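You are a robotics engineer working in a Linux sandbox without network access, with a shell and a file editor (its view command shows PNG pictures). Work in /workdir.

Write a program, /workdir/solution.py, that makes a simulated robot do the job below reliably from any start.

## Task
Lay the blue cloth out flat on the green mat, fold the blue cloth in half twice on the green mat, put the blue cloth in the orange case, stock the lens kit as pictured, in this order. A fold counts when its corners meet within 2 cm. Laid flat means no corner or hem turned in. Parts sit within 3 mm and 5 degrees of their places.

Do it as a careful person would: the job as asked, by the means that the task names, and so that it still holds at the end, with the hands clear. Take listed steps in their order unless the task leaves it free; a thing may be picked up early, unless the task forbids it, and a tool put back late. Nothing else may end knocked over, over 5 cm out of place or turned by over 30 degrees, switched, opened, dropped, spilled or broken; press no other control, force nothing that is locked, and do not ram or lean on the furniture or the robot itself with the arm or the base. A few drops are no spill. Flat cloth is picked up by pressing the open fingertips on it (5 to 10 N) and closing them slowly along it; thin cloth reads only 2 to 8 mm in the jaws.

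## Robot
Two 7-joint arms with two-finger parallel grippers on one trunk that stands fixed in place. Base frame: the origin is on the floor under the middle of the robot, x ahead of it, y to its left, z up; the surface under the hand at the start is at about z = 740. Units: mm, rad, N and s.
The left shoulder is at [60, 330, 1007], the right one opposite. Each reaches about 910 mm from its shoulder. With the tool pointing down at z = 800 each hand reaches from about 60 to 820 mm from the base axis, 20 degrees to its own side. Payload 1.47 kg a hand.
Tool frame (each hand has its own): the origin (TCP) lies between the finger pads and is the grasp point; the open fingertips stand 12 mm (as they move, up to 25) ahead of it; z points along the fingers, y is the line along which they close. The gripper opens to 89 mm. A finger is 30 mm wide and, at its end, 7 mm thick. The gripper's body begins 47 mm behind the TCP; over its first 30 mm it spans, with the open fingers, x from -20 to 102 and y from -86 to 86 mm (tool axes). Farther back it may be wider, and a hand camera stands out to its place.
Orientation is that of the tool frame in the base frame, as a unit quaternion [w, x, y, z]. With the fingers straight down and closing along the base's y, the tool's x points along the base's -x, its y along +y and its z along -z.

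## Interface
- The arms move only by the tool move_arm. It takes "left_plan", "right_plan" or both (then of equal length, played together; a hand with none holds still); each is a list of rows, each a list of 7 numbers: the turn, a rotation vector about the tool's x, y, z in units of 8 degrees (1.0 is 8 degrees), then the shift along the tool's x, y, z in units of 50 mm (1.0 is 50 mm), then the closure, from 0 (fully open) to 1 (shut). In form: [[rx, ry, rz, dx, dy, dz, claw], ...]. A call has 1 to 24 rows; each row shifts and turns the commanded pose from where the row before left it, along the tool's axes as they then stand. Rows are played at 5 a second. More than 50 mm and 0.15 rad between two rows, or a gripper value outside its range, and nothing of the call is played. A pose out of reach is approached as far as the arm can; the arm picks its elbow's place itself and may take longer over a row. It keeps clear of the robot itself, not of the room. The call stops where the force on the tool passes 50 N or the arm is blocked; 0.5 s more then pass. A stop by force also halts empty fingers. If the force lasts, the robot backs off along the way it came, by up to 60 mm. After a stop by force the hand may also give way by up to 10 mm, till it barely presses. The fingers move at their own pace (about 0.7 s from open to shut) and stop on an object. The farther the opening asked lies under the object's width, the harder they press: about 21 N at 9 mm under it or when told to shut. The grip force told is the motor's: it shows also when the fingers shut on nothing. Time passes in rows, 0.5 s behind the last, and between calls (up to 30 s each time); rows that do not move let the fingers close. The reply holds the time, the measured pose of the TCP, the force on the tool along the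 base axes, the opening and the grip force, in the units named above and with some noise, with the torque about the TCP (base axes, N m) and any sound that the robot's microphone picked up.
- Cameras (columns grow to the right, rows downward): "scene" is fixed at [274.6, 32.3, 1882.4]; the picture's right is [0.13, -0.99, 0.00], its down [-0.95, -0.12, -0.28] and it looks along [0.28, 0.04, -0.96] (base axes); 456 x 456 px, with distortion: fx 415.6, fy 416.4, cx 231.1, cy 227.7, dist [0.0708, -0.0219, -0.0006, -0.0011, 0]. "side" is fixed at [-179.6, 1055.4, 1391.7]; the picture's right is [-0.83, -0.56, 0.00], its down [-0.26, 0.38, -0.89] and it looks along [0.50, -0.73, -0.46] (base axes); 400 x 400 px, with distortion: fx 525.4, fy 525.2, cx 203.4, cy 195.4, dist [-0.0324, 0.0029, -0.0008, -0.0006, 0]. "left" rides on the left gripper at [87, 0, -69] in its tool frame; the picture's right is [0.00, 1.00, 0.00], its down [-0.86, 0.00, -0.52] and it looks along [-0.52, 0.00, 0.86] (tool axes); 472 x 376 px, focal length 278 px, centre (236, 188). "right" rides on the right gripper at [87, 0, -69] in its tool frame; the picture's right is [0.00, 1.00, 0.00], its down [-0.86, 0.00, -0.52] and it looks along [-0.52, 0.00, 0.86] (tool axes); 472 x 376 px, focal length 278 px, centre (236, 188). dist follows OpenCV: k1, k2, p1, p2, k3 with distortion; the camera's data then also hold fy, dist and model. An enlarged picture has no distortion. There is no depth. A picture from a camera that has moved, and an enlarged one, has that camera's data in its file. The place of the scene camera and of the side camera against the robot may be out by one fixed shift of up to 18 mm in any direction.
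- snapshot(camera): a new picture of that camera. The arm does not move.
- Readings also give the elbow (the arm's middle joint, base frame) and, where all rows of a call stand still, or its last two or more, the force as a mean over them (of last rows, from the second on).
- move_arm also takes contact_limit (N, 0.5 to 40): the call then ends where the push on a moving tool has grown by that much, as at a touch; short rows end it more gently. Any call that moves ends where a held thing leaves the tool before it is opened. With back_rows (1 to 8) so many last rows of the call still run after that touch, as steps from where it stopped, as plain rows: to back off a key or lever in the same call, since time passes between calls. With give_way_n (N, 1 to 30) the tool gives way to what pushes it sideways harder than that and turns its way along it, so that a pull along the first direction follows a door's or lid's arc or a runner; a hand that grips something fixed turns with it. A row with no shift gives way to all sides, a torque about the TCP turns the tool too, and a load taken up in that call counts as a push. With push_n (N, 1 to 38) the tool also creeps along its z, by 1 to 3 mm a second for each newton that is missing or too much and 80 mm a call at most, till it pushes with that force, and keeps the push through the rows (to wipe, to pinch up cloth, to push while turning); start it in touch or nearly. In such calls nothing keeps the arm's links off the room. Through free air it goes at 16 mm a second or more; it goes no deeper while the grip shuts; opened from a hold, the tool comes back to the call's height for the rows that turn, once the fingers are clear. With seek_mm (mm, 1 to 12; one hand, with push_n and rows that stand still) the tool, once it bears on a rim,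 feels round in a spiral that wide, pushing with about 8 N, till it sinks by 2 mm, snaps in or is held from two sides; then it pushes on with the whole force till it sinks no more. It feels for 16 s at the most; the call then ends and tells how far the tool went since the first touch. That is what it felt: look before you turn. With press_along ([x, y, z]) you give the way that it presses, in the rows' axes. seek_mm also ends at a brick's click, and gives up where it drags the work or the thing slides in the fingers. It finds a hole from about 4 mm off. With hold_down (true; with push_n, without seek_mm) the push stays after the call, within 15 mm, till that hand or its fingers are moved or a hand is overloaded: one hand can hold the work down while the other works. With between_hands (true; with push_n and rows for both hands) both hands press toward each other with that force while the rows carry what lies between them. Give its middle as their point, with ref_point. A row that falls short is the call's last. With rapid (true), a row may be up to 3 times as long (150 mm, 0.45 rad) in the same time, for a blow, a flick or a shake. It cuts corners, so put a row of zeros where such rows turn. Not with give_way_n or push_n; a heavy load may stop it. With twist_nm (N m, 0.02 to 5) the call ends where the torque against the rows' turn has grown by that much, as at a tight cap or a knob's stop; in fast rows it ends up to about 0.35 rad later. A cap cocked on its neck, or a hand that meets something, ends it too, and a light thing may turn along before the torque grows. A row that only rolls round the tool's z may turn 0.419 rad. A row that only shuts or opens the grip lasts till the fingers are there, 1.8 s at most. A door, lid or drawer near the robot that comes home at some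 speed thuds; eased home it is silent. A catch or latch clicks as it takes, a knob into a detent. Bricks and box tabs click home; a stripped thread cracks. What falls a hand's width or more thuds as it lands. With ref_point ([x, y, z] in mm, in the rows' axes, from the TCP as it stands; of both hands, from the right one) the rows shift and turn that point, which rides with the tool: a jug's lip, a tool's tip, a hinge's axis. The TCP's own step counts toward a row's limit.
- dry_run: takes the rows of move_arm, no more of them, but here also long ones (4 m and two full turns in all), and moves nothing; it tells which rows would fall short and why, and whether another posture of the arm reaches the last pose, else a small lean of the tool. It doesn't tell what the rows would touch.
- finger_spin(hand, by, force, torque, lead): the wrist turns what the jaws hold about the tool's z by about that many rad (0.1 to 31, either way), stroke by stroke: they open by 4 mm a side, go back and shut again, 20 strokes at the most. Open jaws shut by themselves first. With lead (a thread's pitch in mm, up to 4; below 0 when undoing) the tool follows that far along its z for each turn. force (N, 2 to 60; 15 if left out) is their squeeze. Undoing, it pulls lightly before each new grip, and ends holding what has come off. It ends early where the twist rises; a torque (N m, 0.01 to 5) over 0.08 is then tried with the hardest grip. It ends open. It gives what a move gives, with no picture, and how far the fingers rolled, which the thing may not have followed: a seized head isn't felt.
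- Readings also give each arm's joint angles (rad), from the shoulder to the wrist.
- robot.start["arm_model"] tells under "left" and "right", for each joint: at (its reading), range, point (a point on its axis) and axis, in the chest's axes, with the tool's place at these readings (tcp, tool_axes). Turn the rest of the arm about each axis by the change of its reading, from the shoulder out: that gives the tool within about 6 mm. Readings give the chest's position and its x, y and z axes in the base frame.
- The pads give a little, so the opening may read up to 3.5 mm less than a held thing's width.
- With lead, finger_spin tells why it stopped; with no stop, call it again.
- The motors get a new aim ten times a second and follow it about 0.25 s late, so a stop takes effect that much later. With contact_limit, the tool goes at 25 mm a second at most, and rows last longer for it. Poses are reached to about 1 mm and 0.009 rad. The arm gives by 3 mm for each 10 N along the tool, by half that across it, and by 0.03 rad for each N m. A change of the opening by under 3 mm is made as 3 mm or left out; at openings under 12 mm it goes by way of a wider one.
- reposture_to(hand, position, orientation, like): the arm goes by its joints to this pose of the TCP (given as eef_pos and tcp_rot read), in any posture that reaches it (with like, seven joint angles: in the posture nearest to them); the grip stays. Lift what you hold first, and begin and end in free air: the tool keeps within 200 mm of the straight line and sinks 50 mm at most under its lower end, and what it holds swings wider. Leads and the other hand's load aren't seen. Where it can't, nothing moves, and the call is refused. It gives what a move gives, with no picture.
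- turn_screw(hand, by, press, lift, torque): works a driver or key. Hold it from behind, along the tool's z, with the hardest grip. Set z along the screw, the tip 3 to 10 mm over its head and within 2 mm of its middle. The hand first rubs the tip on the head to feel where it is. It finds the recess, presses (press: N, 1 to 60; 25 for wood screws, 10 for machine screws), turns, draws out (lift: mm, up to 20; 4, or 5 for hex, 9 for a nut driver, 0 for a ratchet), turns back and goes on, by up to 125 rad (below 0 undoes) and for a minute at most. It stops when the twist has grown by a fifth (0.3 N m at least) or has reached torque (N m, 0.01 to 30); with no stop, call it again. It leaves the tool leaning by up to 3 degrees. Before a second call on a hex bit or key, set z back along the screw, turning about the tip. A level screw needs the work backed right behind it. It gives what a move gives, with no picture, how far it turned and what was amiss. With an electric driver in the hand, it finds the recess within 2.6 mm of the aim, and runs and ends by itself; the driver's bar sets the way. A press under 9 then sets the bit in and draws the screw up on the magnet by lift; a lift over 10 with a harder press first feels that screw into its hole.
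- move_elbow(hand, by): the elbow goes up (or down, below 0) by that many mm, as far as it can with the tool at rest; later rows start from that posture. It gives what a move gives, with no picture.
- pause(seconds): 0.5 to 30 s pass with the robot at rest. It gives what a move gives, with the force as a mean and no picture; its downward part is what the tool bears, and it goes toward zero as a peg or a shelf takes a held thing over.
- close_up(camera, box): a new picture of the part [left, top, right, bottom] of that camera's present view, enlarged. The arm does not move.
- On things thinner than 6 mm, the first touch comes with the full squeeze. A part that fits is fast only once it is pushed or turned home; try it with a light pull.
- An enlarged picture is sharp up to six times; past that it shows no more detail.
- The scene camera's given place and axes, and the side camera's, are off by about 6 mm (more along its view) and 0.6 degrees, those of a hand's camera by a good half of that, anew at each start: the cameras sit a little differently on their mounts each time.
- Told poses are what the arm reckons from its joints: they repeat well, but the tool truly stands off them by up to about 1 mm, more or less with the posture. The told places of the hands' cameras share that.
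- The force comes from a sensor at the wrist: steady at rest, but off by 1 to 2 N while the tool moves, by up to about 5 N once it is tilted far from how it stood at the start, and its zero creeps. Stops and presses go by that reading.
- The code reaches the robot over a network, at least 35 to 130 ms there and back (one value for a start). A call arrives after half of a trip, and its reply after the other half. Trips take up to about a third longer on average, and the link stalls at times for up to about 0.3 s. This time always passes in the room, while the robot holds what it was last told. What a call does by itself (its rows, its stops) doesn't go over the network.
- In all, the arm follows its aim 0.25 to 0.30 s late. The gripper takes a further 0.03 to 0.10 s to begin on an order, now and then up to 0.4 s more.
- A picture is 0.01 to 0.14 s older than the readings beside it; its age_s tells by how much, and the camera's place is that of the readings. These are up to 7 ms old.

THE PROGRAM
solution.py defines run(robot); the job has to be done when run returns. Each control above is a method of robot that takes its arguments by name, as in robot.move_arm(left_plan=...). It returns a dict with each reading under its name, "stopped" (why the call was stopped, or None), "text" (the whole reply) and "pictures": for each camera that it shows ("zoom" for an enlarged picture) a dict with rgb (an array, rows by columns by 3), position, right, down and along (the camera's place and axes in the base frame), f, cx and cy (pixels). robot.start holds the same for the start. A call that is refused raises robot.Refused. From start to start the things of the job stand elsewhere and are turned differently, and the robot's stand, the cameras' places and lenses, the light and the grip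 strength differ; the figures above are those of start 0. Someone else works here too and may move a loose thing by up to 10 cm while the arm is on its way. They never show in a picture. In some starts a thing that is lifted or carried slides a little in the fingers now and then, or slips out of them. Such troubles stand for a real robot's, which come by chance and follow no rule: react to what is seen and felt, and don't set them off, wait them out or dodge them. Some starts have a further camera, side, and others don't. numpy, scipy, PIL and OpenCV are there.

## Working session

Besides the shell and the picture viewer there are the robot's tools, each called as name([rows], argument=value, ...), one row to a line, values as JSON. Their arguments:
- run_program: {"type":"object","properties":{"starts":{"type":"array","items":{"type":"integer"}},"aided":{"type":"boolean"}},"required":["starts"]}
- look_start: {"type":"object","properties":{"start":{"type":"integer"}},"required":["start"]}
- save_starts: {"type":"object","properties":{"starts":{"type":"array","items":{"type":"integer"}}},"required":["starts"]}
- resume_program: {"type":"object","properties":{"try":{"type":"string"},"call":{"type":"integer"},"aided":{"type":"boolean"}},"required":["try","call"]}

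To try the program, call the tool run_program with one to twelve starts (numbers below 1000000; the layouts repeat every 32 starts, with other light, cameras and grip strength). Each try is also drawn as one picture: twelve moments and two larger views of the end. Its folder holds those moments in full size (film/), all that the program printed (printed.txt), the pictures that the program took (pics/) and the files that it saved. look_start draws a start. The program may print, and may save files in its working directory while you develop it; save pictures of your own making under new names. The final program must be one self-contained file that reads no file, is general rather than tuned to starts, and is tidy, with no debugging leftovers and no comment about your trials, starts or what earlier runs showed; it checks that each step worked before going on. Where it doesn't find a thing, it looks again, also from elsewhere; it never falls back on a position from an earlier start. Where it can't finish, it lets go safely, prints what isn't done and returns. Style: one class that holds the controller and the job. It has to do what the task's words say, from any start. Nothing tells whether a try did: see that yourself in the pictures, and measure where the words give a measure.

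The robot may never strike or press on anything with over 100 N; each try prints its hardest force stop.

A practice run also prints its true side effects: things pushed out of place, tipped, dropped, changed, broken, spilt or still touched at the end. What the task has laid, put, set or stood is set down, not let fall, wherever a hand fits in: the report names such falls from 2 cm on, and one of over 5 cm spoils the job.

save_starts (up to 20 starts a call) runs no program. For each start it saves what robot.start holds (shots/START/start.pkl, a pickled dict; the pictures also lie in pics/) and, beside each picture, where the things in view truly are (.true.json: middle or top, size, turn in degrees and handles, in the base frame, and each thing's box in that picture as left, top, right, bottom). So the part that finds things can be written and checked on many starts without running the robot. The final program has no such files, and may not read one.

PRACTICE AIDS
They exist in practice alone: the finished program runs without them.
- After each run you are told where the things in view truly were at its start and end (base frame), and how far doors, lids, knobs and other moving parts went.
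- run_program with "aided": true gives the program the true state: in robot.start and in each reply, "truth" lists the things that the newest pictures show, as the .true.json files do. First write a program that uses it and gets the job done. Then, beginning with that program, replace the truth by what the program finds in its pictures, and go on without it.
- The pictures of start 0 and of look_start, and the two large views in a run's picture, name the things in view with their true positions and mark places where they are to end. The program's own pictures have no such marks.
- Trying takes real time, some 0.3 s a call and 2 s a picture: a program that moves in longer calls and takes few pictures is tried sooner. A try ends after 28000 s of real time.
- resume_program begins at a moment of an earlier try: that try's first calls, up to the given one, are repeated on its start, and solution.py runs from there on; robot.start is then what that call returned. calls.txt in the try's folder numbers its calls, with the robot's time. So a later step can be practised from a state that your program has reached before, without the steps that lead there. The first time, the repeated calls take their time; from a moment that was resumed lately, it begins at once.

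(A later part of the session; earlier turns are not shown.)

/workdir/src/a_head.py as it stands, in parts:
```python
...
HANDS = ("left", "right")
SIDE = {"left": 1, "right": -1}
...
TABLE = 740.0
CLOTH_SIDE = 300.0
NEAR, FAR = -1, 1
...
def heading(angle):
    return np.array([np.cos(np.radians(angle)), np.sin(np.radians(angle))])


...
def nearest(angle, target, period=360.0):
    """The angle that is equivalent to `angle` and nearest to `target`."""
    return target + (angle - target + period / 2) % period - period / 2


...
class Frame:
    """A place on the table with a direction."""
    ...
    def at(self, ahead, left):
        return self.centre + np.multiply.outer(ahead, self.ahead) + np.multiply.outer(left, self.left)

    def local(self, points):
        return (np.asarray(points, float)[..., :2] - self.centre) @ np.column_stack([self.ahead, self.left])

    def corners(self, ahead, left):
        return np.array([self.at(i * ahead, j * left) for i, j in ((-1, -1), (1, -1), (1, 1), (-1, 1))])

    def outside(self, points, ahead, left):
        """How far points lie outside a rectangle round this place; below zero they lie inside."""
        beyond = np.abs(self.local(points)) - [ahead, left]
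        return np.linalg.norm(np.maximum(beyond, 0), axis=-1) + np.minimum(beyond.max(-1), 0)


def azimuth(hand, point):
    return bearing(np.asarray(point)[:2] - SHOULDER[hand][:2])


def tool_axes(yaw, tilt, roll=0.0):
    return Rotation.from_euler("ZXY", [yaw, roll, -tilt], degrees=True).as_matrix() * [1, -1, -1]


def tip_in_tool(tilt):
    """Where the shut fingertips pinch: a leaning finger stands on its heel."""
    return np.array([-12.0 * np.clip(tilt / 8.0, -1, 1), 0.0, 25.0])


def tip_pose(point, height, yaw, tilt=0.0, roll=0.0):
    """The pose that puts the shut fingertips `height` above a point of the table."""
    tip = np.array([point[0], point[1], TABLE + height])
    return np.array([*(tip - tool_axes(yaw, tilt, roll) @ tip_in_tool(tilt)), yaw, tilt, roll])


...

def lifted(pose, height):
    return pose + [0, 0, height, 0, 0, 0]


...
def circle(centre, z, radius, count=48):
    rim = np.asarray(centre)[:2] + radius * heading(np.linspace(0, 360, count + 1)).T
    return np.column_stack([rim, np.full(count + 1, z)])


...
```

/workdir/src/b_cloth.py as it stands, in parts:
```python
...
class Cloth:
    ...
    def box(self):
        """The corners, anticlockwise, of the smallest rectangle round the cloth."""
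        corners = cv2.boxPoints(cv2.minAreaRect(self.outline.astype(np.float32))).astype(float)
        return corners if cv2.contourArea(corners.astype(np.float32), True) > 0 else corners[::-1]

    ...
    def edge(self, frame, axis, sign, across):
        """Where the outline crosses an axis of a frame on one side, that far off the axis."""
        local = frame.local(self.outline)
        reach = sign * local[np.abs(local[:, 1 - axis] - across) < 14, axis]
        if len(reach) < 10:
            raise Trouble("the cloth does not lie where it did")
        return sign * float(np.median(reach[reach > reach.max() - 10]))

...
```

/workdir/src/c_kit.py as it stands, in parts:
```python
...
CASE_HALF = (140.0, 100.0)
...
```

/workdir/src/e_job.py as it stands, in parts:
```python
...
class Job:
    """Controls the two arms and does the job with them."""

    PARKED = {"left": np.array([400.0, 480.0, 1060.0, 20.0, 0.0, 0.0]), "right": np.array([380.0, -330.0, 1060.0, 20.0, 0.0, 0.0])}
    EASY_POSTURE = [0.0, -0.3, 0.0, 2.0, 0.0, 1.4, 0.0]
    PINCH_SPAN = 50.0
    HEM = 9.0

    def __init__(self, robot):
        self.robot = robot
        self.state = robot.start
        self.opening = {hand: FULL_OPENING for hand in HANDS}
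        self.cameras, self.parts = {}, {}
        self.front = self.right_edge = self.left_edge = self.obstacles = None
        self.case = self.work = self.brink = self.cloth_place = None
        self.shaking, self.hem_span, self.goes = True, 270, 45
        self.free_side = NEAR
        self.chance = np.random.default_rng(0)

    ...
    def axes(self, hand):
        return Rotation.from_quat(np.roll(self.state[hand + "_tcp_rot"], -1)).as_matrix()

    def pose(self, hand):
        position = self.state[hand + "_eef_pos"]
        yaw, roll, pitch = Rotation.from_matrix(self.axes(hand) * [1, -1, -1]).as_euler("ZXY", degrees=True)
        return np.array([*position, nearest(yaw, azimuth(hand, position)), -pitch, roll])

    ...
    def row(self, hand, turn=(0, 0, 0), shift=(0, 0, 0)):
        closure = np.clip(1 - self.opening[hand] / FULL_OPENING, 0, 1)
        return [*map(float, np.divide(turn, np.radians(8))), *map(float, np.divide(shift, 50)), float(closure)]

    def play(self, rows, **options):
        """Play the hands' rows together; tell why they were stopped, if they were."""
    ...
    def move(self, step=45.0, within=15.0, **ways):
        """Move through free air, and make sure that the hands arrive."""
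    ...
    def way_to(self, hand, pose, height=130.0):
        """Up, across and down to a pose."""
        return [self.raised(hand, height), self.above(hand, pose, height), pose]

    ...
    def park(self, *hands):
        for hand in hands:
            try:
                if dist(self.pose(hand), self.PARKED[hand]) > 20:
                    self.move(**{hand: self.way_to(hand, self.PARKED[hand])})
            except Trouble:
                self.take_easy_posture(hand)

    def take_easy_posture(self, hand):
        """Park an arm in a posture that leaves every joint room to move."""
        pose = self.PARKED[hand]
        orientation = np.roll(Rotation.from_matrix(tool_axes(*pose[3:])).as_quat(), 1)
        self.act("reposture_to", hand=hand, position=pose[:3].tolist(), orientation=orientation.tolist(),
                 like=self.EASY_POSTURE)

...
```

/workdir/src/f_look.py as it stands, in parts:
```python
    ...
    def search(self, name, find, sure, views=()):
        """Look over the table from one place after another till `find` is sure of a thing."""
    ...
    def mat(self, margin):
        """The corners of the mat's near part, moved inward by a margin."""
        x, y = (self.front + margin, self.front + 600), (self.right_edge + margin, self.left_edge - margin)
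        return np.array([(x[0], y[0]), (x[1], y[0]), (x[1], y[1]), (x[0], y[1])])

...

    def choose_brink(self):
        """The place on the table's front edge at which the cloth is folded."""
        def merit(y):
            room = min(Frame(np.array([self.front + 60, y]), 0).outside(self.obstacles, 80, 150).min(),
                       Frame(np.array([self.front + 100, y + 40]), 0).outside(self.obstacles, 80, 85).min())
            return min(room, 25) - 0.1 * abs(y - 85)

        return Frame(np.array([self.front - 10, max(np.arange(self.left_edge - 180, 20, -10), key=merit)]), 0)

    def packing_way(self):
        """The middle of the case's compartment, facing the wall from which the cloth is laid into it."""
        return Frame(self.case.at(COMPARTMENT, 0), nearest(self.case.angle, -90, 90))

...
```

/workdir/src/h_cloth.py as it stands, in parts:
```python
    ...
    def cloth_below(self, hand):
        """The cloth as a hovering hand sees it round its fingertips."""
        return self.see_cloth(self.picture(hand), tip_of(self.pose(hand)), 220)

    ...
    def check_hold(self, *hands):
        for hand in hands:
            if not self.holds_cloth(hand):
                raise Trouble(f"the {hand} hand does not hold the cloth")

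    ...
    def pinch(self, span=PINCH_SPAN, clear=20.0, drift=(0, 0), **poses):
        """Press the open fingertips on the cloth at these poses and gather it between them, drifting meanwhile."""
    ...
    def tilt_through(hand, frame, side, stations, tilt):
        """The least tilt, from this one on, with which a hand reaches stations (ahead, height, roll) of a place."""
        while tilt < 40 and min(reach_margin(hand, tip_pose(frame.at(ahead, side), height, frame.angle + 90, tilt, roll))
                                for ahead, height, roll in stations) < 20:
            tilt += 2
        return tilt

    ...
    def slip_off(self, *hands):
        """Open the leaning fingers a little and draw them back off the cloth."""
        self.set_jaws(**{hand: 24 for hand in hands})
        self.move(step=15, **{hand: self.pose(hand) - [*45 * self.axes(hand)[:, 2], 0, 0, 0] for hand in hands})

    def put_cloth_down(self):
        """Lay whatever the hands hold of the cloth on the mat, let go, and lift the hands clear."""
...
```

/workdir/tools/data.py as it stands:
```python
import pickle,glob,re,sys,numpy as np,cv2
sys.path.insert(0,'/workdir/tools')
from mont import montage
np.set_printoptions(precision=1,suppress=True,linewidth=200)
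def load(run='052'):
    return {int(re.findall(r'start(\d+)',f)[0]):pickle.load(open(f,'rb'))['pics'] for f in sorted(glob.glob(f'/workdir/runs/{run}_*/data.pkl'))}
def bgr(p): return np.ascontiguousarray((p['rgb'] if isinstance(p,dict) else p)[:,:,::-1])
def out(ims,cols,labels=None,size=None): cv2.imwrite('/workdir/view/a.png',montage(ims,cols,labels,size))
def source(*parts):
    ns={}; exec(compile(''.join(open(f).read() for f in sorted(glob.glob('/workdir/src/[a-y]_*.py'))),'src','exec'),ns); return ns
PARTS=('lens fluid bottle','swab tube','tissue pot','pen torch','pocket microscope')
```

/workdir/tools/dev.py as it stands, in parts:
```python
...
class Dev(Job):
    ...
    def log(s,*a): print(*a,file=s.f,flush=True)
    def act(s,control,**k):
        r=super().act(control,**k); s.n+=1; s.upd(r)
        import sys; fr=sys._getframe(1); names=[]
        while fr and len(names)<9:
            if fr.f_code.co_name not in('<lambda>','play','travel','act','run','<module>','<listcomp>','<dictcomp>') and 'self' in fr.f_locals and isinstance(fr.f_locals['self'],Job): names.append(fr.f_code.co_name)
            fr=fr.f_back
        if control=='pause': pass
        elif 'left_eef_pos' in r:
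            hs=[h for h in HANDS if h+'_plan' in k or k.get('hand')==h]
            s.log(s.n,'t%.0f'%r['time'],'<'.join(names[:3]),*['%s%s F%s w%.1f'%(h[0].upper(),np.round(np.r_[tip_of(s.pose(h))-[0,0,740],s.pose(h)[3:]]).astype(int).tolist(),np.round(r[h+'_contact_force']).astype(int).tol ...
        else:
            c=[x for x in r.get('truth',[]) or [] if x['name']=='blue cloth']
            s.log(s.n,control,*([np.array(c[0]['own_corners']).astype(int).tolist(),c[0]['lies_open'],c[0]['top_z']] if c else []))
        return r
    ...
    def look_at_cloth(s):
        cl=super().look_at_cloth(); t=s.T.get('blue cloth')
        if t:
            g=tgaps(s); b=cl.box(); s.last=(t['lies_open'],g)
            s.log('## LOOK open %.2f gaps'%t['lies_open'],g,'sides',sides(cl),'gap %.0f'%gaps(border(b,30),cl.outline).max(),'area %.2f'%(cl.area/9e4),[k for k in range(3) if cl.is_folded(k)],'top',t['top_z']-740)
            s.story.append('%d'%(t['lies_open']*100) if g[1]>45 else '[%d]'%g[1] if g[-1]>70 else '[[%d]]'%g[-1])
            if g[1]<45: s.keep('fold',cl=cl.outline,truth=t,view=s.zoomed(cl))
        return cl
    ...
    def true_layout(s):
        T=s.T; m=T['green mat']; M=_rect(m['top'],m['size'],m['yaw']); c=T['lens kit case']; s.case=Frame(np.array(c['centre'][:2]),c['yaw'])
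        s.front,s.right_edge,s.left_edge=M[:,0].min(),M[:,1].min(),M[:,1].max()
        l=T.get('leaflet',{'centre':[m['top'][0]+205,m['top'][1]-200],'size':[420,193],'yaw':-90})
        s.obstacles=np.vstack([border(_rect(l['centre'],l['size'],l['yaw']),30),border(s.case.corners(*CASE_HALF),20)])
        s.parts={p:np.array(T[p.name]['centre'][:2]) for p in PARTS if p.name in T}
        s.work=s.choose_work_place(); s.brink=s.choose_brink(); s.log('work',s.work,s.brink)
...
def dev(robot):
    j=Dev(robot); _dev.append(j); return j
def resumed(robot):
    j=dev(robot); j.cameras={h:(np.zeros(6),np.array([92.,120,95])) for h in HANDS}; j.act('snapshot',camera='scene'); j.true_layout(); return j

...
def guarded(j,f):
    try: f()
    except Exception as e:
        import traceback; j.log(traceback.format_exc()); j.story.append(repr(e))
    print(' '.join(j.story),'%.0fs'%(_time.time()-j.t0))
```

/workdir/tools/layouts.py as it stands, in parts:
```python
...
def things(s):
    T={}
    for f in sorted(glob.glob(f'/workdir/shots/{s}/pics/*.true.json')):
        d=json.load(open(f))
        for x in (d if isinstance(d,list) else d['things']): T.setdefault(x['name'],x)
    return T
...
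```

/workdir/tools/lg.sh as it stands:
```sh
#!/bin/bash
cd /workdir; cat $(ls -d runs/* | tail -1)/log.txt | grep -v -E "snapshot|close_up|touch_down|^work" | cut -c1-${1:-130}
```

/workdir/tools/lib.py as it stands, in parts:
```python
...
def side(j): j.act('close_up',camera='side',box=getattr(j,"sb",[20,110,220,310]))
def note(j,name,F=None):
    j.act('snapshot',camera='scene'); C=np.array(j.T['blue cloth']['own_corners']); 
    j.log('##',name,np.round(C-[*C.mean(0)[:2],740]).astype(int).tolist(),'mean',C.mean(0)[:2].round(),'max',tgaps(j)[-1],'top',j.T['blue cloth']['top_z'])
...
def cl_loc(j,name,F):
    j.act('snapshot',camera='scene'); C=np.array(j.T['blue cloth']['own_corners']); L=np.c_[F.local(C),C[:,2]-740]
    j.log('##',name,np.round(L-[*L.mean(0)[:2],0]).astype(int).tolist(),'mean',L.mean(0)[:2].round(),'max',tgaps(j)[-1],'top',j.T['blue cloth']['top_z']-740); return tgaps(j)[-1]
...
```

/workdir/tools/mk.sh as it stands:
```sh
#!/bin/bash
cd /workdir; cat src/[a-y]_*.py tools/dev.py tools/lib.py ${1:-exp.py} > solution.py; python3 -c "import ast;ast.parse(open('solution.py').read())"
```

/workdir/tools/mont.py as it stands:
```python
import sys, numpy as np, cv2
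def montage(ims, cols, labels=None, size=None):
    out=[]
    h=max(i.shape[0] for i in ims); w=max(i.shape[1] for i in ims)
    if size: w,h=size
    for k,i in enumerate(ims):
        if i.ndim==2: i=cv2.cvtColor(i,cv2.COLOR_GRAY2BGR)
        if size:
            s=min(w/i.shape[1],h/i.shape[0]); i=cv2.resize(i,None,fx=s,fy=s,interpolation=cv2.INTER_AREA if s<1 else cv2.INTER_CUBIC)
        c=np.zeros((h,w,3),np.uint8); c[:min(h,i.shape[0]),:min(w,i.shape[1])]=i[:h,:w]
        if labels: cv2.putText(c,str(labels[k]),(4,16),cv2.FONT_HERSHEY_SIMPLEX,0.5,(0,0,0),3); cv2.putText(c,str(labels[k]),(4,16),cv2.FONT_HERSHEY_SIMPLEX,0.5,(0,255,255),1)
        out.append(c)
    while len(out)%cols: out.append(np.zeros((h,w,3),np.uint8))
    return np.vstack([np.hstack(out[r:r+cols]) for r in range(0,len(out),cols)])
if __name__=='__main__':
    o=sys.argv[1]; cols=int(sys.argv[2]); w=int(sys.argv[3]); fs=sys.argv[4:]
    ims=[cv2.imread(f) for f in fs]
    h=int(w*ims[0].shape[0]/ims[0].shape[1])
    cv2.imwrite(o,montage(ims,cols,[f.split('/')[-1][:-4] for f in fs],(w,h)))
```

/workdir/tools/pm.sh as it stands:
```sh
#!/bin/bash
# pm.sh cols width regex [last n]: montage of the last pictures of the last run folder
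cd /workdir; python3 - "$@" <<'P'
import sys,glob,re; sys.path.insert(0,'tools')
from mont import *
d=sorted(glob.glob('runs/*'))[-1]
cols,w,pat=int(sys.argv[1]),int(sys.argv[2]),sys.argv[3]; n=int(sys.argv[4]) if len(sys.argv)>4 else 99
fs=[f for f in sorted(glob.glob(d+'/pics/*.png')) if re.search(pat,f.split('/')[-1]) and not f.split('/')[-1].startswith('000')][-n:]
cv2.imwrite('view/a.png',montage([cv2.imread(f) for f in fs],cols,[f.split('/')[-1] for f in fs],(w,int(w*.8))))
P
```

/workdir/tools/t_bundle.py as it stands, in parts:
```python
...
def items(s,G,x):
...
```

View /workdir/view/a.png

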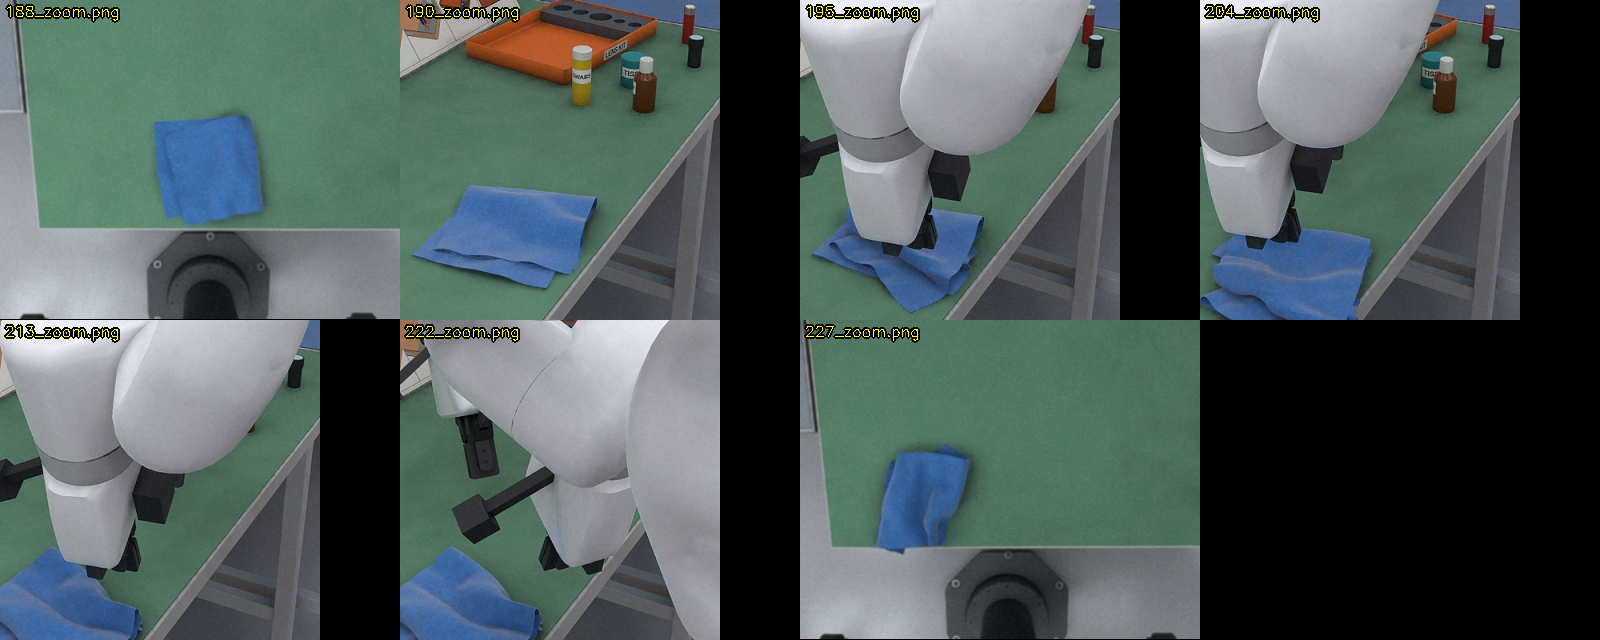

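```bash
cd /workdir; cat >> tools/lib.py <<'E'
def rolled(point,height,turn,lean=40,base=0):
    """right hand leaning toward the table, rolled about its fingers; turn -90: camera to -y"""
    A=Rotation.from_euler('z',base,degrees=True).as_matrix()@tool_axes(0,lean)@Rotation.from_euler('z',-turn,degrees=True).as_matrix()
    yaw,roll,pitch=Rotation.from_matrix(A*[1,-1,-1]).as_euler("ZXY",degrees=True)
    return np.array([*([point[0],point[1],TABLE+height]-25*A[:,2]),yaw,-pitch,roll])
def toe2(j,ahead,side,height,opening=0,turn=-90,lean=40):
    f,u=opening/2*heading(lean); return rolled(j.brink.at(ahead+f,side),height+u,turn,lean)
def clamp2(j,side,span=50,up=1,lean=40):
    j.opening["right"]=span; T=lambda a,h:toe2(j,a,side,h,span,lean=lean)
    j.move(right=j.way_to("right",T(-45,20)))
    j.move(step=10,right=[T(a,-26) for a in (-40,-2)])
    j.move(step=4,right=T(1,up)); rows=[]
    for opening in np.linspace(span,0,8)[1:]:
        j.opening["right"]=opening; rows.append(j.row("right",shift=(0,span/14,0)))
    j.play({"right":rows+[j.row("right")]*3}); j.check_hold("right")
E
cat > exp.py <<'E'
def run(robot):
    j=resumed(robot); j.sb=[90,90,310,310]; B=j.brink=Frame(np.array([355.8,85]),0); j.cloth_place=B.at(60,0)
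    def f():
        cloth=j.look_at_cloth(); strip = Frame(B.at(60, B.local(cloth.box().mean(0))[1]), 0); m=B.local(strip.centre)[1]
        j.move(left=j.way_to("left", tip_pose(strip.at(50, -110), 130, 0))); below=j.cloth_below("left")
        e1,e2=[m+below.edge(strip,1,-1,a) for a in (-40,45)]; hems,crease=(60+below.edge(strip,0,s,-120) for s in (NEAR,FAR)); j.note(hems,crease,e1,e2)
        cl_loc(j,'start',B); sr=e1+11
        clamp2(j,sr); cl_loc(j,'clamped',B)
        D=crease-20; span=44
        j.pinch(span,25,(0,span/2),left=tip_pose(B.at(D,e2+30-span/2),0,0,0,4)); cl_loc(j,'gripped',B); side(j)
        s1=sr+300-22
        def Z(L,step=15): j.move(step=step,right=[rolled(B.at(1,sr+u),h,t) for u,h,t,r in L],left=[tip_pose(B.at(D,sr+u+d),h,0,0,-r) for (u,h,t,r),d in zip(L,[19*(1-2*x[0]/278) for x in L])])
        Z([(5,25,-75,0),(45,65,-40,0),(90,90,-15,5),(139,100,0,10)]); cl_loc(j,'top',B); side(j)
        Z([(190,85,20,20),(235,55,55,28),(265,28,80,30),(278,14,90,30)]); j.story.append('%d'%cl_loc(j,'laid',B)); side(j)
        j.slip_off(*HANDS); j.put_cloth_down(); j.story.append('%d'%cl_loc(j,'free',B)); side(j); j.cloth_place=B.at(70,40); j.look_at_cloth()
    guarded(j,f)
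E
tools/mk.sh; python3 - <<'E'
import sys; sys.path.insert(0,'/workdir/tools')
from data import *
globals().update(source()); exec(open('/workdir/tools/lib.py').read())
np.set_printoptions(precision=1,suppress=True)
for t in (-90,-45,0,45,90): print(t,rolled((400,0),0,t))
print(tip_pose((400,0),0,90,0,-40))
E
```

```text
-90 [383.9   0.  759.2 -90.    0.   40. ]
-45 [383.9   0.  759.2 -37.5  30.7  27. ]
0 [383.9   0.  759.2  -0.   40.    0. ]
45 [383.9   0.  759.2  37.5  30.7 -27. ]
90 [383.9   0.  759.2  90.    0.  -40. ]
[383.9   0.  759.2  90.    0.  -40. ]
```

resume_program(try="057_start14", call=106, aided=true)

```text
start 14: the program ran to its end; ended at 283 s after 9 calls; force stops 0; side effects: none; picture: runs/068_start14/film.png
truly, at the start (base frame, mm): blue cloth middle [627.0, -12.0, 762.0], its own corners [[585.0, 70.0, 742.0], [581.0, -25.0, 741.0], [645.0, -141.0, 741.0], [726.0, 49.0, 741.0]], 26% lying open; green mat top [675.0, -195.0, 740.0], turned 90.0 degrees; orange case top [654.0, -460.0, 744.0], turned 82.0 degrees; lens kit case middle [649.0, -498.0, 754.0], turned -98.0 degrees; lens fluid bottle middle [440.0, -330.0, 778.0], turned 69.0 degrees; swab tube middle [527.0, -308.0, 781.0], turned -157.0 degrees; tissue pot middle [486.0, -400.0, 763.0], turned -135.0 degrees; pen torch middle [471.0, -605.0, 772.0], turned -140.0 degrees; pocket microscope middle [428.0, -512.0, 764.0], turned 123.0 degrees
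truly, at the end (base frame, mm): blue cloth middle [410.0, 58.0, 741.0], its own corners [[344.0, 205.0, 733.0], [342.0, -86.0, 729.0], [345.0, -88.0, 738.0], [344.0, 204.0, 735.0]], 51% lying open; green mat top [675.0, -195.0, 740.0], turned 90.0 degrees; orange case top [654.0, -460.0, 744.0], turned 82.0 degrees; lens kit case middle [649.0, -498.0, 754.0], turned -98.0 degrees; lens fluid bottle middle [440.0, -330.0, 778.0], turned 69.0 degrees; swab tube middle [527.0, -308.0, 781.0], turned -157.0 degrees; tissue pot middle [486.0, -400.0, 763.0], turned -135.0 degrees; pen torch middle [471.0, -605.0, 772.0], turned -140.0 degrees; pocket microscope middle [428.0, -512.0, 764.0], turned 123.0 degrees
[9] Trouble('the right hand did not get to [314. -78. 795.]') 9s
```

```bash
cd /workdir; tools/lg.sh 170 | tail -42; tools/pm.sh 3 400 'zoom|left|right' 6
```

```text
2 t272 move<look_down<look_at_cloth L[352, 85, 459, 0, 19, 0] F[-1, 0, 0] w88.8 
## LOOK open 0.51 gaps [2, 9, 290, 291, 292, 293] sides [297.0, 147.0] gap 8 area 0.47 [1] top 8.0
5 t276 move L[466, -54, 130, 0, 0, 0] F[0, 0, 0] w88.8 
## note -8.2 130.2 -174.0 -174.2
## start [[0, 146, -7], [-2, -145, -11], [1, -147, -2], [0, 145, -5]] mean [-12. -26.] max 293 top 8.0
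9 t283 move R[330, -78, 79, -90, 0, 40] F[0, 0, 0] w49.9 
Traceback (most recent call last):
  File "solution.py", line 1522, in guarded
    try: f()
         ~^^
  File "solution.py", line 1696, in f
    clamp2(j,sr); cl_loc(j,'clamped',B)
    ~~~~~~^^^^^^
  File "solution.py", line 1683, in clamp2
    j.move(right=j.way_to("right",T(-45,20)))
    ~~~~~~^^^^^^^^^^^^^^^^^^^^^^^^^^^^^^^^^^^
  File "solution.py", line 652, in move
    raise Trouble(f"the {hand} hand did not get to {way[-1, :3].round()}")
<run_path>.Trouble: the right hand did not get to [314. -78. 795.]
```

View /workdir/view/a.png

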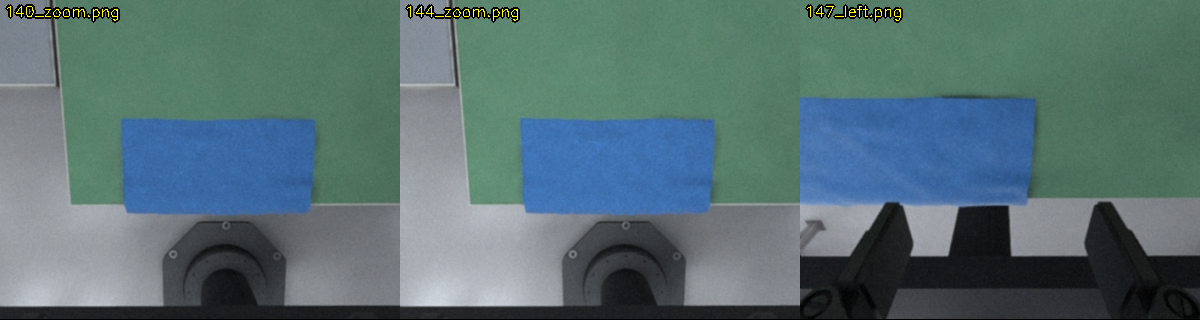

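```bash
cd /workdir; cat >> tools/lib.py <<'E'
def dry_path(j,hand,poses):
    p,ax=j.pose(hand)[:3],j.axes(hand); rows=[]
    for P in poses:
        new=tool_axes(*P[3:]); rows.append(j.row(hand,Rotation.from_matrix(ax.T@new).as_rotvec(),ax.T@(P[:3]-p))); p,ax=P[:3],new
    return j.robot.dry_run(**{hand+'_plan':rows})
E
cat > exp.py <<'E'
import re
def run(robot):
    j=resumed(robot); j.park('left'); j.park('right')
    first=True
    for hand in HANDS[::-1]:
      if hand=='left': j.take_easy_posture('right')
      for lean in (40,30,20):
        for x in (306,356,406,456):
            out=[]
            for turn in (-90,90):
                for way in (-1,1):
                    y0=-SIDE[hand]*80; ys=y0+way*15*np.arange(1,21)
                    P=[rolled((x+80,0),160,0,lean),rolled((x+40,y0),120,turn,lean),rolled((x-20,y0),-10,turn,lean)]+[rolled((x-20,y),-10,turn,lean) for y in ys]
                    r=dry_path(j,hand,P)
                    if first: j.log({k:str(v)[:900] for k,v in r.items()}); first=False
                    t=r['text']; m=re.search(r'[Rr]ows? (\d+)',t); k=int(m.group(1)) if m else None
                    out.append((turn,int(ys[k-4]) if k and k>3 else k and 'r%d'%k,re.sub(r'\s+',' ',t[m.end():m.end()+110]) if m else ''))
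            j.log(hand,lean,x,[o[:2] for o in out],out[0][2] if hand=='right' else out[3][2])
E
tools/mk.sh
```

```text
(no output)
```

resume_program(try="057_start14", call=106, aided=true)

```text
start 14: the program ran to its end; ended at 280 s after 99 calls; force stops 0; side effects: none; picture: runs/069_start14/film.png
truly, at the start (base frame, mm): blue cloth middle [627.0, -12.0, 762.0], its own corners [[585.0, 70.0, 742.0], [581.0, -25.0, 741.0], [645.0, -141.0, 741.0], [726.0, 49.0, 741.0]], 26% lying open; green mat top [675.0, -195.0, 740.0], turned 90.0 degrees; orange case top [654.0, -460.0, 744.0], turned 82.0 degrees; lens kit case middle [649.0, -498.0, 754.0], turned -98.0 degrees; lens fluid bottle middle [440.0, -330.0, 778.0], turned 69.0 degrees; swab tube middle [527.0, -308.0, 781.0], turned -157.0 degrees; tissue pot middle [486.0, -400.0, 763.0], turned -135.0 degrees; pen torch middle [471.0, -605.0, 772.0], turned -140.0 degrees; pocket microscope middle [428.0, -512.0, 764.0], turned 123.0 degrees
truly, at the end (base frame, mm): blue cloth middle [410.0, 58.0, 741.0], its own corners [[344.0, 205.0, 733.0], [342.0, -86.0, 729.0], [345.0, -88.0, 738.0], [344.0, 204.0, 735.0]], 51% lying open; green mat top [675.0, -195.0, 740.0], turned 90.0 degrees; orange case top [654.0, -460.0, 744.0], turned 82.0 degrees; lens kit case middle [649.0, -498.0, 754.0], turned -98.0 degrees; lens fluid bottle middle [440.0, -330.0, 778.0], turned 69.0 degrees; swab tube middle [527.0, -308.0, 781.0], turned -157.0 degrees; tissue pot middle [486.0, -400.0, 763.0], turned -135.0 degrees; pen torch middle [471.0, -605.0, 772.0], turned -140.0 degrees; pocket microscope middle [428.0, -512.0, 764.0], turned 123.0 degrees
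```

```bash
cd /workdir; tools/lg.sh 1000 | tail -42
```

```text
2 t274 move<park L[400, 480, 294, 20, 0, 0] F[0, 0, 0] w88.8 
{'stopped': 'None', 'text': "right hand would fall short: row 3, 4, 5, 6, 7, 14, 15, 16, 17, 18, 19, 20, 21, 22, 23 (row 3: the arm would meet the robot's body; short by 45.0 mm and 0.0 rad; no clear posture reaches the last pose from here; it does with the tool turned by [-0.209, 0.0, -0.175] rad about the base axes)", 'right hand would fall short': "row 3, 4, 5, 6, 7, 14, 15, 16, 17, 18, 19, 20, 21, 22, 23 (row 3: the arm would meet the robot's body; short by 45.0 mm and 0.0 rad; no clear posture reaches the last pose from here; it does with the tool turned by [-0.209, 0.0, -0.175] rad about the base axes)", 'truth': "[{'name': 'blue cloth', 'centre': [410.0, 58.0, 741.0], 'corners': [[344.0, 205.0, 733.0], [342.0, -86.0, 729.0], [485.0, -89.0, 741.0], [488.0, 205.0, 741.0]], 'top_z': 748.0, 'own_corners': [[344.0, 205.0, 733.0], [342.0, -86.0, 729.0], [345.0, -88.0, 738.0], [344.0, 204.0, 735.0]], 'lies_open': 0.51}, {'name': 'green mat', 'top': [675.0, -195.0, 740.0], 'size': [960.
right 40 306 [(-90, 'r3'), (-90, 'r3'), (90, None), (90, 245)] , 4, 5, 6, 7, 14, 15, 16, 17, 18, 19, 20, 21, 22, 23 (row 3: the arm would meet the robot's body; short by 45.
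right 40 356 [(-90, -205), (-90, 290), (90, None), (90, 290)] , 23 (row 22: the arm would meet the robot's body; short by 9.0 mm and 0.0 rad; another posture of the arm rea
right 40 406 [(-90, None), (-90, 380), (90, None), (90, 380)] 
right 40 456 [(-90, None), (-90, 365), (90, None), (90, 365)] 
right 30 306 [(-90, -175), (-90, 290), (90, None), (90, 290)] , 21, 22, 23 (row 20: the arm would meet the robot's body; short by 11.0 mm and 0.0 rad; no clear posture reac
right 30 356 [(-90, None), (-90, None), (90, None), (90, None)] 
right 30 406 [(-90, None), (-90, 380), (90, None), (90, 380)] 
right 30 456 [(-90, None), (-90, 365), (90, None), (90, 365)] 
right 20 306 [(-90, None), (-90, None), (90, None), (90, None)] 
right 20 356 [(-90, None), (-90, 380), (90, None), (90, 380)] 
right 20 406 [(-90, None), (-90, 365), (90, None), (90, 365)] 
right 20 456 [(-90, None), (-90, 350), (90, None), (90, 350)] 
3 t278 take_easy_posture R[380, -330, 295, 20, 0, 0] F[-1, 0, 0] w88.8 
left 40 306 [(-90, -230), (-90, None), (90, 'r3'), (90, 'r3')] , 4, 5, 6, 7, 8, 20, 21, 22, 23 (row 3: the arm would meet the robot's body; short by 48.0 mm and 0.0 rad; no 
left 40 356 [(-90, -290), (-90, None), (90, -290), (90, 205)] , 23 (row 22: the arm would meet the robot's body; short by 9.0 mm and 0.0 rad; another posture of the arm rea
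left 40 406 [(-90, -380), (-90, None), (90, -380), (90, None)] 
left 40 456 [(-90, -365), (-90, None), (90, -365), (90, None)] 
left 30 306 [(-90, -260), (-90, None), (90, -260), (90, 175)] , 21, 22, 23 (row 20: the arm would meet the robot's body; short by 11.0 mm and 0.0 rad; no clear posture reac
left 30 356 [(-90, None), (-90, None), (90, None), (90, None)] 
left 30 406 [(-90, -380), (-90, None), (90, -380), (90, None)] 
left 30 456 [(-90, -365), (-90, None), (90, -365), (90, None)] 
left 20 306 [(-90, None), (-90, None), (90, None), (90, None)] 
left 20 356 [(-90, -380), (-90, None), (90, -380), (90, None)] 
left 20 406 [(-90, -365), (-90, None), (90, -365), (90, None)] 
left 20 456 [(-90, -350), (-90, None), (90, -350), (90, None)] 
```

```bash
cd /workdir; python3 - <<'E'
s=open('tools/dev.py').read()
s=s.replace("""(r['stopped'] or '')[:100])""","""(r['stopped'] or '')[:100],*__import__('re').findall(r'[^\\n.]*short[^\\n]{0,140}',r['text'])[:1])""")
open('tools/dev.py','w').write(s)
E
cat > exp.py <<'E'
def run(robot):
    j=resumed(robot); j.sb=[90,90,310,310]; B=j.brink=Frame(np.array([355.8,85]),0); j.cloth_place=B.at(60,0); lean=35
    def f():
        m=-27.5;e1=e2=-174;crease=130
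        j.move(left=j.way_to("left", tip_pose(B.at(170,-60), 200, 0)))
        cl_loc(j,'start',B); sr=e1+11
        clamp2(j,sr,lean=lean); cl_loc(j,'clamped',B)
        D=crease-20; span=44
        j.pinch(span,25,(0,span/2),left=tip_pose(B.at(D,e2+30-span/2),0,0,0,4)); cl_loc(j,'gripped',B); side(j)
        def Z(L,step=15): j.move(step=step,right=[rolled(B.at(1,sr+u),h,t,lean) for u,h,t,r in L],left=[tip_pose(B.at(D,sr+u+d),h,0,0,-r) for (u,h,t,r),d in zip(L,[19*(1-2*x[0]/278) for x in L])])
        Z([(5,25,-75,0),(45,65,-40,0),(90,90,-15,5),(139,100,0,10)]); cl_loc(j,'top',B); side(j)
        Z([(190,85,20,20),(235,55,55,28),(265,28,80,30),(278,14,90,30)]); j.story.append('%d'%cl_loc(j,'laid',B)); side(j)
        j.slip_off(*HANDS); j.put_cloth_down(); j.story.append('%d'%cl_loc(j,'free',B)); side(j); j.cloth_place=B.at(70,40); j.look_at_cloth()
    guarded(j,f)
E
tools/mk.sh
```

```text
(no output)
```

resume_program(try="057_start14", call=106, aided=true)

```text
start 14: the program ran to its end; ended at 315 s after 29 calls; force stops 0; side effects: none; picture: runs/070_start14/film.png
truly, at the start (base frame, mm): blue cloth middle [627.0, -12.0, 762.0], its own corners [[585.0, 70.0, 742.0], [581.0, -25.0, 741.0], [645.0, -141.0, 741.0], [726.0, 49.0, 741.0]], 26% lying open; green mat top [675.0, -195.0, 740.0], turned 90.0 degrees; orange case top [654.0, -460.0, 744.0], turned 82.0 degrees; lens kit case middle [649.0, -498.0, 754.0], turned -98.0 degrees; lens fluid bottle middle [440.0, -330.0, 778.0], turned 69.0 degrees; swab tube middle [527.0, -308.0, 781.0], turned -157.0 degrees; tissue pot middle [486.0, -400.0, 763.0], turned -135.0 degrees; pen torch middle [471.0, -605.0, 772.0], turned -140.0 degrees; pocket microscope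 middle [428.0, -512.0, 764.0], turned 123.0 degrees
truly, at the end (base frame, mm): blue cloth middle [404.0, 137.0, 743.0], its own corners [[345.0, 212.0, 736.0], [336.0, 209.0, 745.0], [349.0, 211.0, 742.0], [344.0, 211.0, 737.0]], 26% lying open; green mat top [675.0, -195.0, 740.0], turned 90.0 degrees; orange case top [654.0, -460.0, 744.0], turned 82.0 degrees; lens kit case middle [649.0, -498.0, 754.0], turned -98.0 degrees; lens fluid bottle middle [440.0, -330.0, 778.0], turned 69.0 degrees; swab tube middle [527.0, -308.0, 781.0], turned -157.0 degrees; tissue pot middle [486.0, -400.0, 763.0], turned -135.0 degrees; pen torch middle [471.0, -605.0, 772.0], turned -140.0 degrees; pocket microscope middle [428.0, -512.0, 764.0], turned 123.0 degrees
36 13 [[13]] 86s
```

```bash
cd /workdir; tools/lg.sh 250 | tail -32; tools/pm.sh 3 400 'zoom|left|right' 5
```

```text
2 t274 move L[526, 24, 200, 0, 0, 0] F[0, 0, 1] w88.8 
## start [[0, 146, -7], [-2, -145, -11], [1, -147, -2], [0, 145, -5]] mean [-12. -26.] max 293 top 8.0
4 t279 move R[331, -78, 35, -90, 0, 35] F[0, 0, 0] w49.9 
5 t281 move R[375, -78, -11, -90, 0, 35] F[0, 0, 0] w49.9 
6 t283 move R[377, -77, 15, -90, 0, 35] F[0, 0, 0] w49.9 
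7 t286  R[359, -77, 5, -90, 0, 36] F[3, 0, 8] w2.4 
## clamped [[-3, 146, -6], [-2, -139, 23], [9, -149, 8], [-4, 142, -6]] mean [ -9. -26.] max 295 top 23.0
11 t294 pinch L[466, -63, 0, 0, 0, 4] F[-1, -2, 7] w1.7 
12 t295 move<pinch L[466, -59, 20, 0, 0, 4] F[-2, 0, 0] w1.7 
## gripped [[-4, 146, -6], [-2, -139, 24], [10, -149, 8], [-4, 142, -6]] mean [ -8. -26.] max 295 top 26.0
15 t299 move L[466, 62, 100, 0, 0, -10] F[-2, 0, 0] w1.7 R[346, 61, 93, 0, 35, 0] F[2, 0, 0] w1.9 
## top [[-5, 75, -5], [-4, -74, 121], [14, -74, 110], [-5, 73, -5]] mean [-6. 51.] max 195 top 121.0
18 t303 move L[466, 181, 14, 0, 0, -30] F[-2, 0, 0] w1.7 R[358, 200, 13, 90, 0, -35] F[2, -1, 0] w1.9 
## laid [[-2, 2, -4], [-2, -4, 32], [8, 0, 16], [-4, 2, -3]] mean [ -8. 124.] max 36 top 32.0
21 t304 set_jaws<slip_off L[467, 181, 14, 0, 0, -30] F[1, -1, 0] w23.5 R[357, 200, 13, 90, 0, -35] F[0, 0, 0] w24.0 
22 t306 move<slip_off L[466, 204, 53, 0, 0, -30] F[0, -1, 1] w23.5 R[331, 200, 50, 90, 0, -35] F[0, 0, 0] w24.0 
23 t307 move<put_cloth_down L[466, 203, 131, 0, 0, -30] F[0, -1, 0] w23.5 R[331, 200, 130, 90, 0, -35] F[0, 0, 0] w24.0 
## free [[2, 1, -4], [-8, -2, 5], [6, 0, 2], [0, 0, -3]] mean [-12. 126.] max 13 top 14.0
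26 t311 move<park<look_at_cloth R[381, -330, 293, 20, 0, 0] F[0, 0, 0] w88.8 
27 t314 move<look_down<look_at_cloth L[362, 126, 460, 0, 19, 0] F[-1, 0, 0] w88.3 
## LOOK open 0.26 gaps [1, 7, 7, 11, 13, 13] sides [154.0, 148.0] gap 7 area 0.25 [2] top 14.0
```

View /workdir/view/a.png

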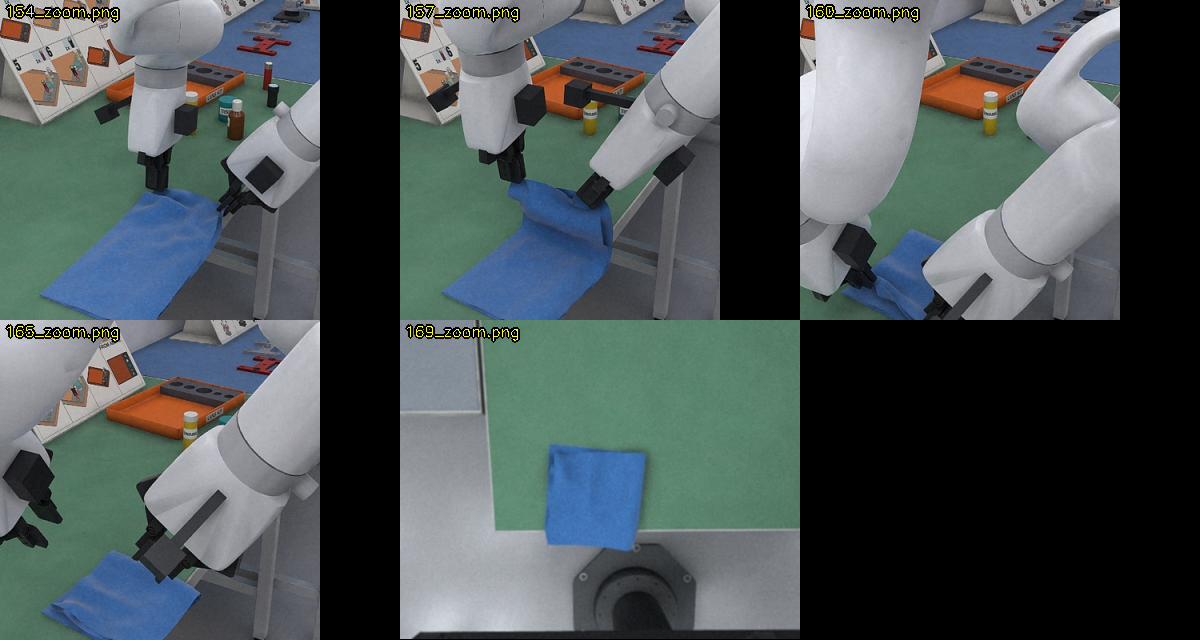

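```bash
cd /workdir; python3 - <<'E'
import re
s=open('src/a_head.py').read()
s=s.replace('''def lifted(pose, height):''','''def rolled_pose(point, height, facing, lean, turn):
    """The pose for shut fingertips that lean toward `facing` and are rolled about themselves by `turn`."""
    axes = tool_axes(facing, lean) @ Rotation.from_euler("z", -turn, degrees=True).as_matrix()
    return np.array([*([point[0], point[1], TABLE + height] - 25.0 * axes[:, 2]), *tool_angles(axes)])


def lifted(pose, height):''')
s=s.replace('''def tip_in_tool(tilt):''','''def tool_angles(axes):
    yaw, roll, pitch = Rotation.from_matrix(axes * [1, -1, -1]).as_euler("ZXY", degrees=True)
    return yaw, -pitch, roll


def tip_in_tool(tilt):''')
open('src/a_head.py','w').write(s)
s=open('src/e_job.py').read()
s=s.replace('''        position = self.state[hand + "_eef_pos"]
        yaw, roll, pitch = Rotation.from_matrix(self.axes(hand) * [1, -1, -1]).as_euler("ZXY", degrees=True)
        return np.array([*position, nearest(yaw, azimuth(hand, position)), -pitch, roll])''','''        position, (yaw, tilt, roll) = self.state[hand + "_eef_pos"], tool_angles(self.axes(hand))
        return np.array([*position, nearest(yaw, azimuth(hand, position)), tilt, roll])''')
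s=s.replace('''    HEM = 9.0
''','''    HEM = 9.0
    TOE_LEAN = 33.0
    SLANT = -14.0
    OVERHANG = 24.0
''')
s=s.replace("self.case = self.work = self.brink = self.cloth_place = None","self.case = self.work = self.brink = self.cloth_place = self.spine_side = None")
open('src/e_job.py','w').write(s)
s=open('src/f_look.py').read()
a=s.index('    def choose_brink'); b=s.index('    def packing_way')
s=s[:a]+'''    def strip_place(self, brink):
        """The middle of the hems of the once folded cloth, which lies so that one corner overhangs the brink."""
        return Frame(brink.at(-CLOTH_SIDE / 2 * heading(self.SLANT)[1] - self.OVERHANG, 0), self.SLANT)

    def choose_brink(self):
        """The place on the table's front edge at which the cloth is folded."""
        def merit(brink):
            strip = self.strip_place(brink)
            room = Frame(strip.at(CLOTH_SIDE / 4, 0), strip.angle).outside(self.obstacles, CLOTH_SIDE / 4, CLOTH_SIDE / 2).min()
            return min(room, 30) - 0.1 * abs(brink.centre[1] - 85)

        return max((Frame(np.array([self.front - 10, y]), 0) for y in np.arange(self.left_edge - 170, 20, -10)), key=merit)

'''+s[b:]
open('src/f_look.py','w').write(s)
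E
cat > tools/t_slide.py <<'E'
import sys,time; sys.path.insert(0,'/workdir/tools')
from data import *
import layouts
S=source(); globals().update(S); exec(open('/workdir/tools/dev.py').read())
class R: start={}
ims=[]
for s in range(32):
    j=Job(R); j.T=T=layouts.things(s); j.log=lambda *a:None; Dev.true_layout(j)
    k=.36; im=np.full((220,400,3),255,np.uint8)
    P=lambda p:np.round(np.stack([180-np.asarray(p)[...,1]*k,220-(np.asarray(p)[...,0]-280)*k],-1)).astype(np.int32)
    cv2.fillPoly(im,[P(j.mat(0))],(170,220,170))
    for p in P(j.obstacles): cv2.circle(im,tuple(map(int,p)),1,(0,100,255),-1)
    st=j.strip_place(j.brink); strip=Frame(st.at(75,0),st.angle); piece=Frame(st.at(75,75),st.angle-90); way=j.packing_way()
    wall=-way.local(j.case.corners(*CASE_HALF))[:,0].min(); stage=Frame(way.at(-wall-130,0),way.angle)
    for F,a,b,c in ((strip,75,150,(255,0,255)),(piece,75,75,(255,0,0)),(stage,75,75,(255,0,0)),(way,75,75,(255,160,0))): cv2.polylines(im,[P(F.corners(a,b))],True,c)
    room=min(Frame(piece.centre+t*(stage.centre-piece.centre),piece.angle+t*(stage.angle-piece.angle)).outside(j.obstacles,75,75).min() for t in np.linspace(0,1,20))
    tl={h:j.tilt_through(h,way,0,[(-wall-89,8,0),(-wall-29,42,0),(55,14,0)],0) for h in HANDS}
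    print(s,int(j.front),'c %d'%j.brink.centre[1],'strip room %d'%strip.outside(j.obstacles,75,150).min(),'way',way.centre.round(),'%d'%way.angle,'wall %d'%wall,'move',piece.local(stage.centre).round(),'room %d'%room,tl)
    ims.append(im)
out(ims,4,list(range(32)))
E
python3 tools/t_slide.py
```

```text
0 365 c 85 strip room 40 way [ 631. -132.] -93 wall 101 move [ -6. 189.] room 54 {'left': 22, 'right': 0}
1 415 c 115 strip room 38 way [ 690. -176.] -79 wall 100 move [ 83. 163.] room 55 {'left': 40, 'right': 0}
2 415 c 85 strip room 69 way [ 708. -131.] -95 wall 101 move [-15. 223.] room 32 {'left': 40, 'right': 22}
3 365 c 125 strip room 30 way [ 629. -233.] -76 wall 178 move [ 87. 121.] room 55 {'left': 40, 'right': 0}
4 415 c 85 strip room 60 way [ 678. -203.] -97 wall 101 move [ 61. 219.] room 53 {'left': 40, 'right': 4}
5 315 c 85 strip room 125 way [ 594. -306.] -99 wall 101 move [157. 268.] room 17 {'left': 40, 'right': 0}
6 415 c 85 strip room 56 way [ 700. -164.] -85 wall 101 move [ 29. 184.] room 54 {'left': 40, 'right': 6}
7 465 c 85 strip room 91 way [ 735. -339.] -94 wall 178 move [118. 234.] room 46 {'left': 40, 'right': 12}
8 365 c 165 strip room 37 way [ 621. -122.] -76 wall 100 move [ 89. 133.] room 54 {'left': 30, 'right': 0}
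9 415 c 85 strip room 48 way [ 697. -147.] -84 wall 101 move [ 15. 173.] room 54 {'left': 40, 'right': 6}
10 365 c 85 strip room 66 way [ 606. -228.] -110 wall 178 move [ 14. 264.] room -18 {'left': 32, 'right': 12}
11 415 c 85 strip room 84 way [ 715. -155.] -97 wall 101 move [  6. 243.] room 10 {'left': 40, 'right': 22}
12 365 c 85 strip room 119 way [ 633. -300.] -86 wall 101 move [164. 205.] room 54 {'left': 40, 'right': 0}
13 315 c 85 strip room 53 way [ 573. -203.] -95 wall 101 move [ 64. 207.] room 54 {'left': 28, 'right': 0}
14 365 c 85 strip room 265 way [ 654. -460.] -98 wall 101 move [304. 311.] room 14 {'left': 40, 'right': 0}
15 365 c 85 strip room 64 way [ 660. -157.] -85 wall 101 move [ 20. 192.] room 54 {'left': 40, 'right': 0}
16 315 c 85 strip room 104 way [ 602. -234.] -105 wall 101 move [ 84. 282.] room 0 {'left': 36, 'right': 0}
17 365 c 85 strip room 33 way [ 655. -213.] -78 wall 178 move [ 17. 141.] room 55 {'left': 40, 'right': 0}
18 365 c 85 strip room 83 way [ 655. -191.] -97 wall 101 move [ 43. 242.] room 21 {'left': 40, 'right': 0}
19 415 c 225 strip room 36 way [ 623. -103.] -95 wall 101 move [114. 168.] room 55 {'left': 14, 'right': 4}
20 365 c 135 strip room 30 way [609. -70.] -102 wall 101 move [-16. 201.] room 24 {'left': 0, 'right': 16}
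21 415 c 235 strip room 35 way [663. -57.] -79 wall 101 move [ 89. 136.] room 55 {'left': 20, 'right': 10}
22 315 c 85 strip room 57 way [ 596. -282.] -85 wall 178 move [ 72. 184.] room 55 {'left': 40, 'right': 0}
23 365 c 85 strip room 54 way [ 648. -141.] -89 wall 101 move [  2. 192.] room 54 {'left': 32, 'right': 0}
24 315 c 85 strip room 89 way [ 615. -201.] -92 wall 101 move [ 53. 235.] room 35 {'left': 40, 'right': 0}
25 365 c 85 strip room 32 way [ 618. -172.] -89 wall 101 move [ 40. 171.] room 54 {'left': 34, 'right': 0}
26 415 c 85 strip room 75 way [ 708. -301.] -85 wall 178 move [ 88. 200.] room 55 {'left': 40, 'right': 0}
27 315 c 85 strip room 37 way [ 577. -138.] -92 wall 101 move [  2. 183.] room 55 {'left': 12, 'right': 0}
28 415 c 85 strip room 44 way [713. -42.] -89 wall 101 move [-97. 183.] room 4 {'left': 26, 'right': 36}
29 415 c 85 strip room 41 way [ 708. -220.] -80 wall 178 move [ 19. 155.] room 54 {'left': 40, 'right': 2}
30 365 c 85 strip room 126 way [ 640. -309.] -91 wall 101 move [165. 232.] room 55 {'left': 40, 'right': 0}
31 365 c 105 strip room 30 way [642. -14.] -95 wall 101 move [-105.  184.] room -9 {'left': 0, 'right': 32}
```

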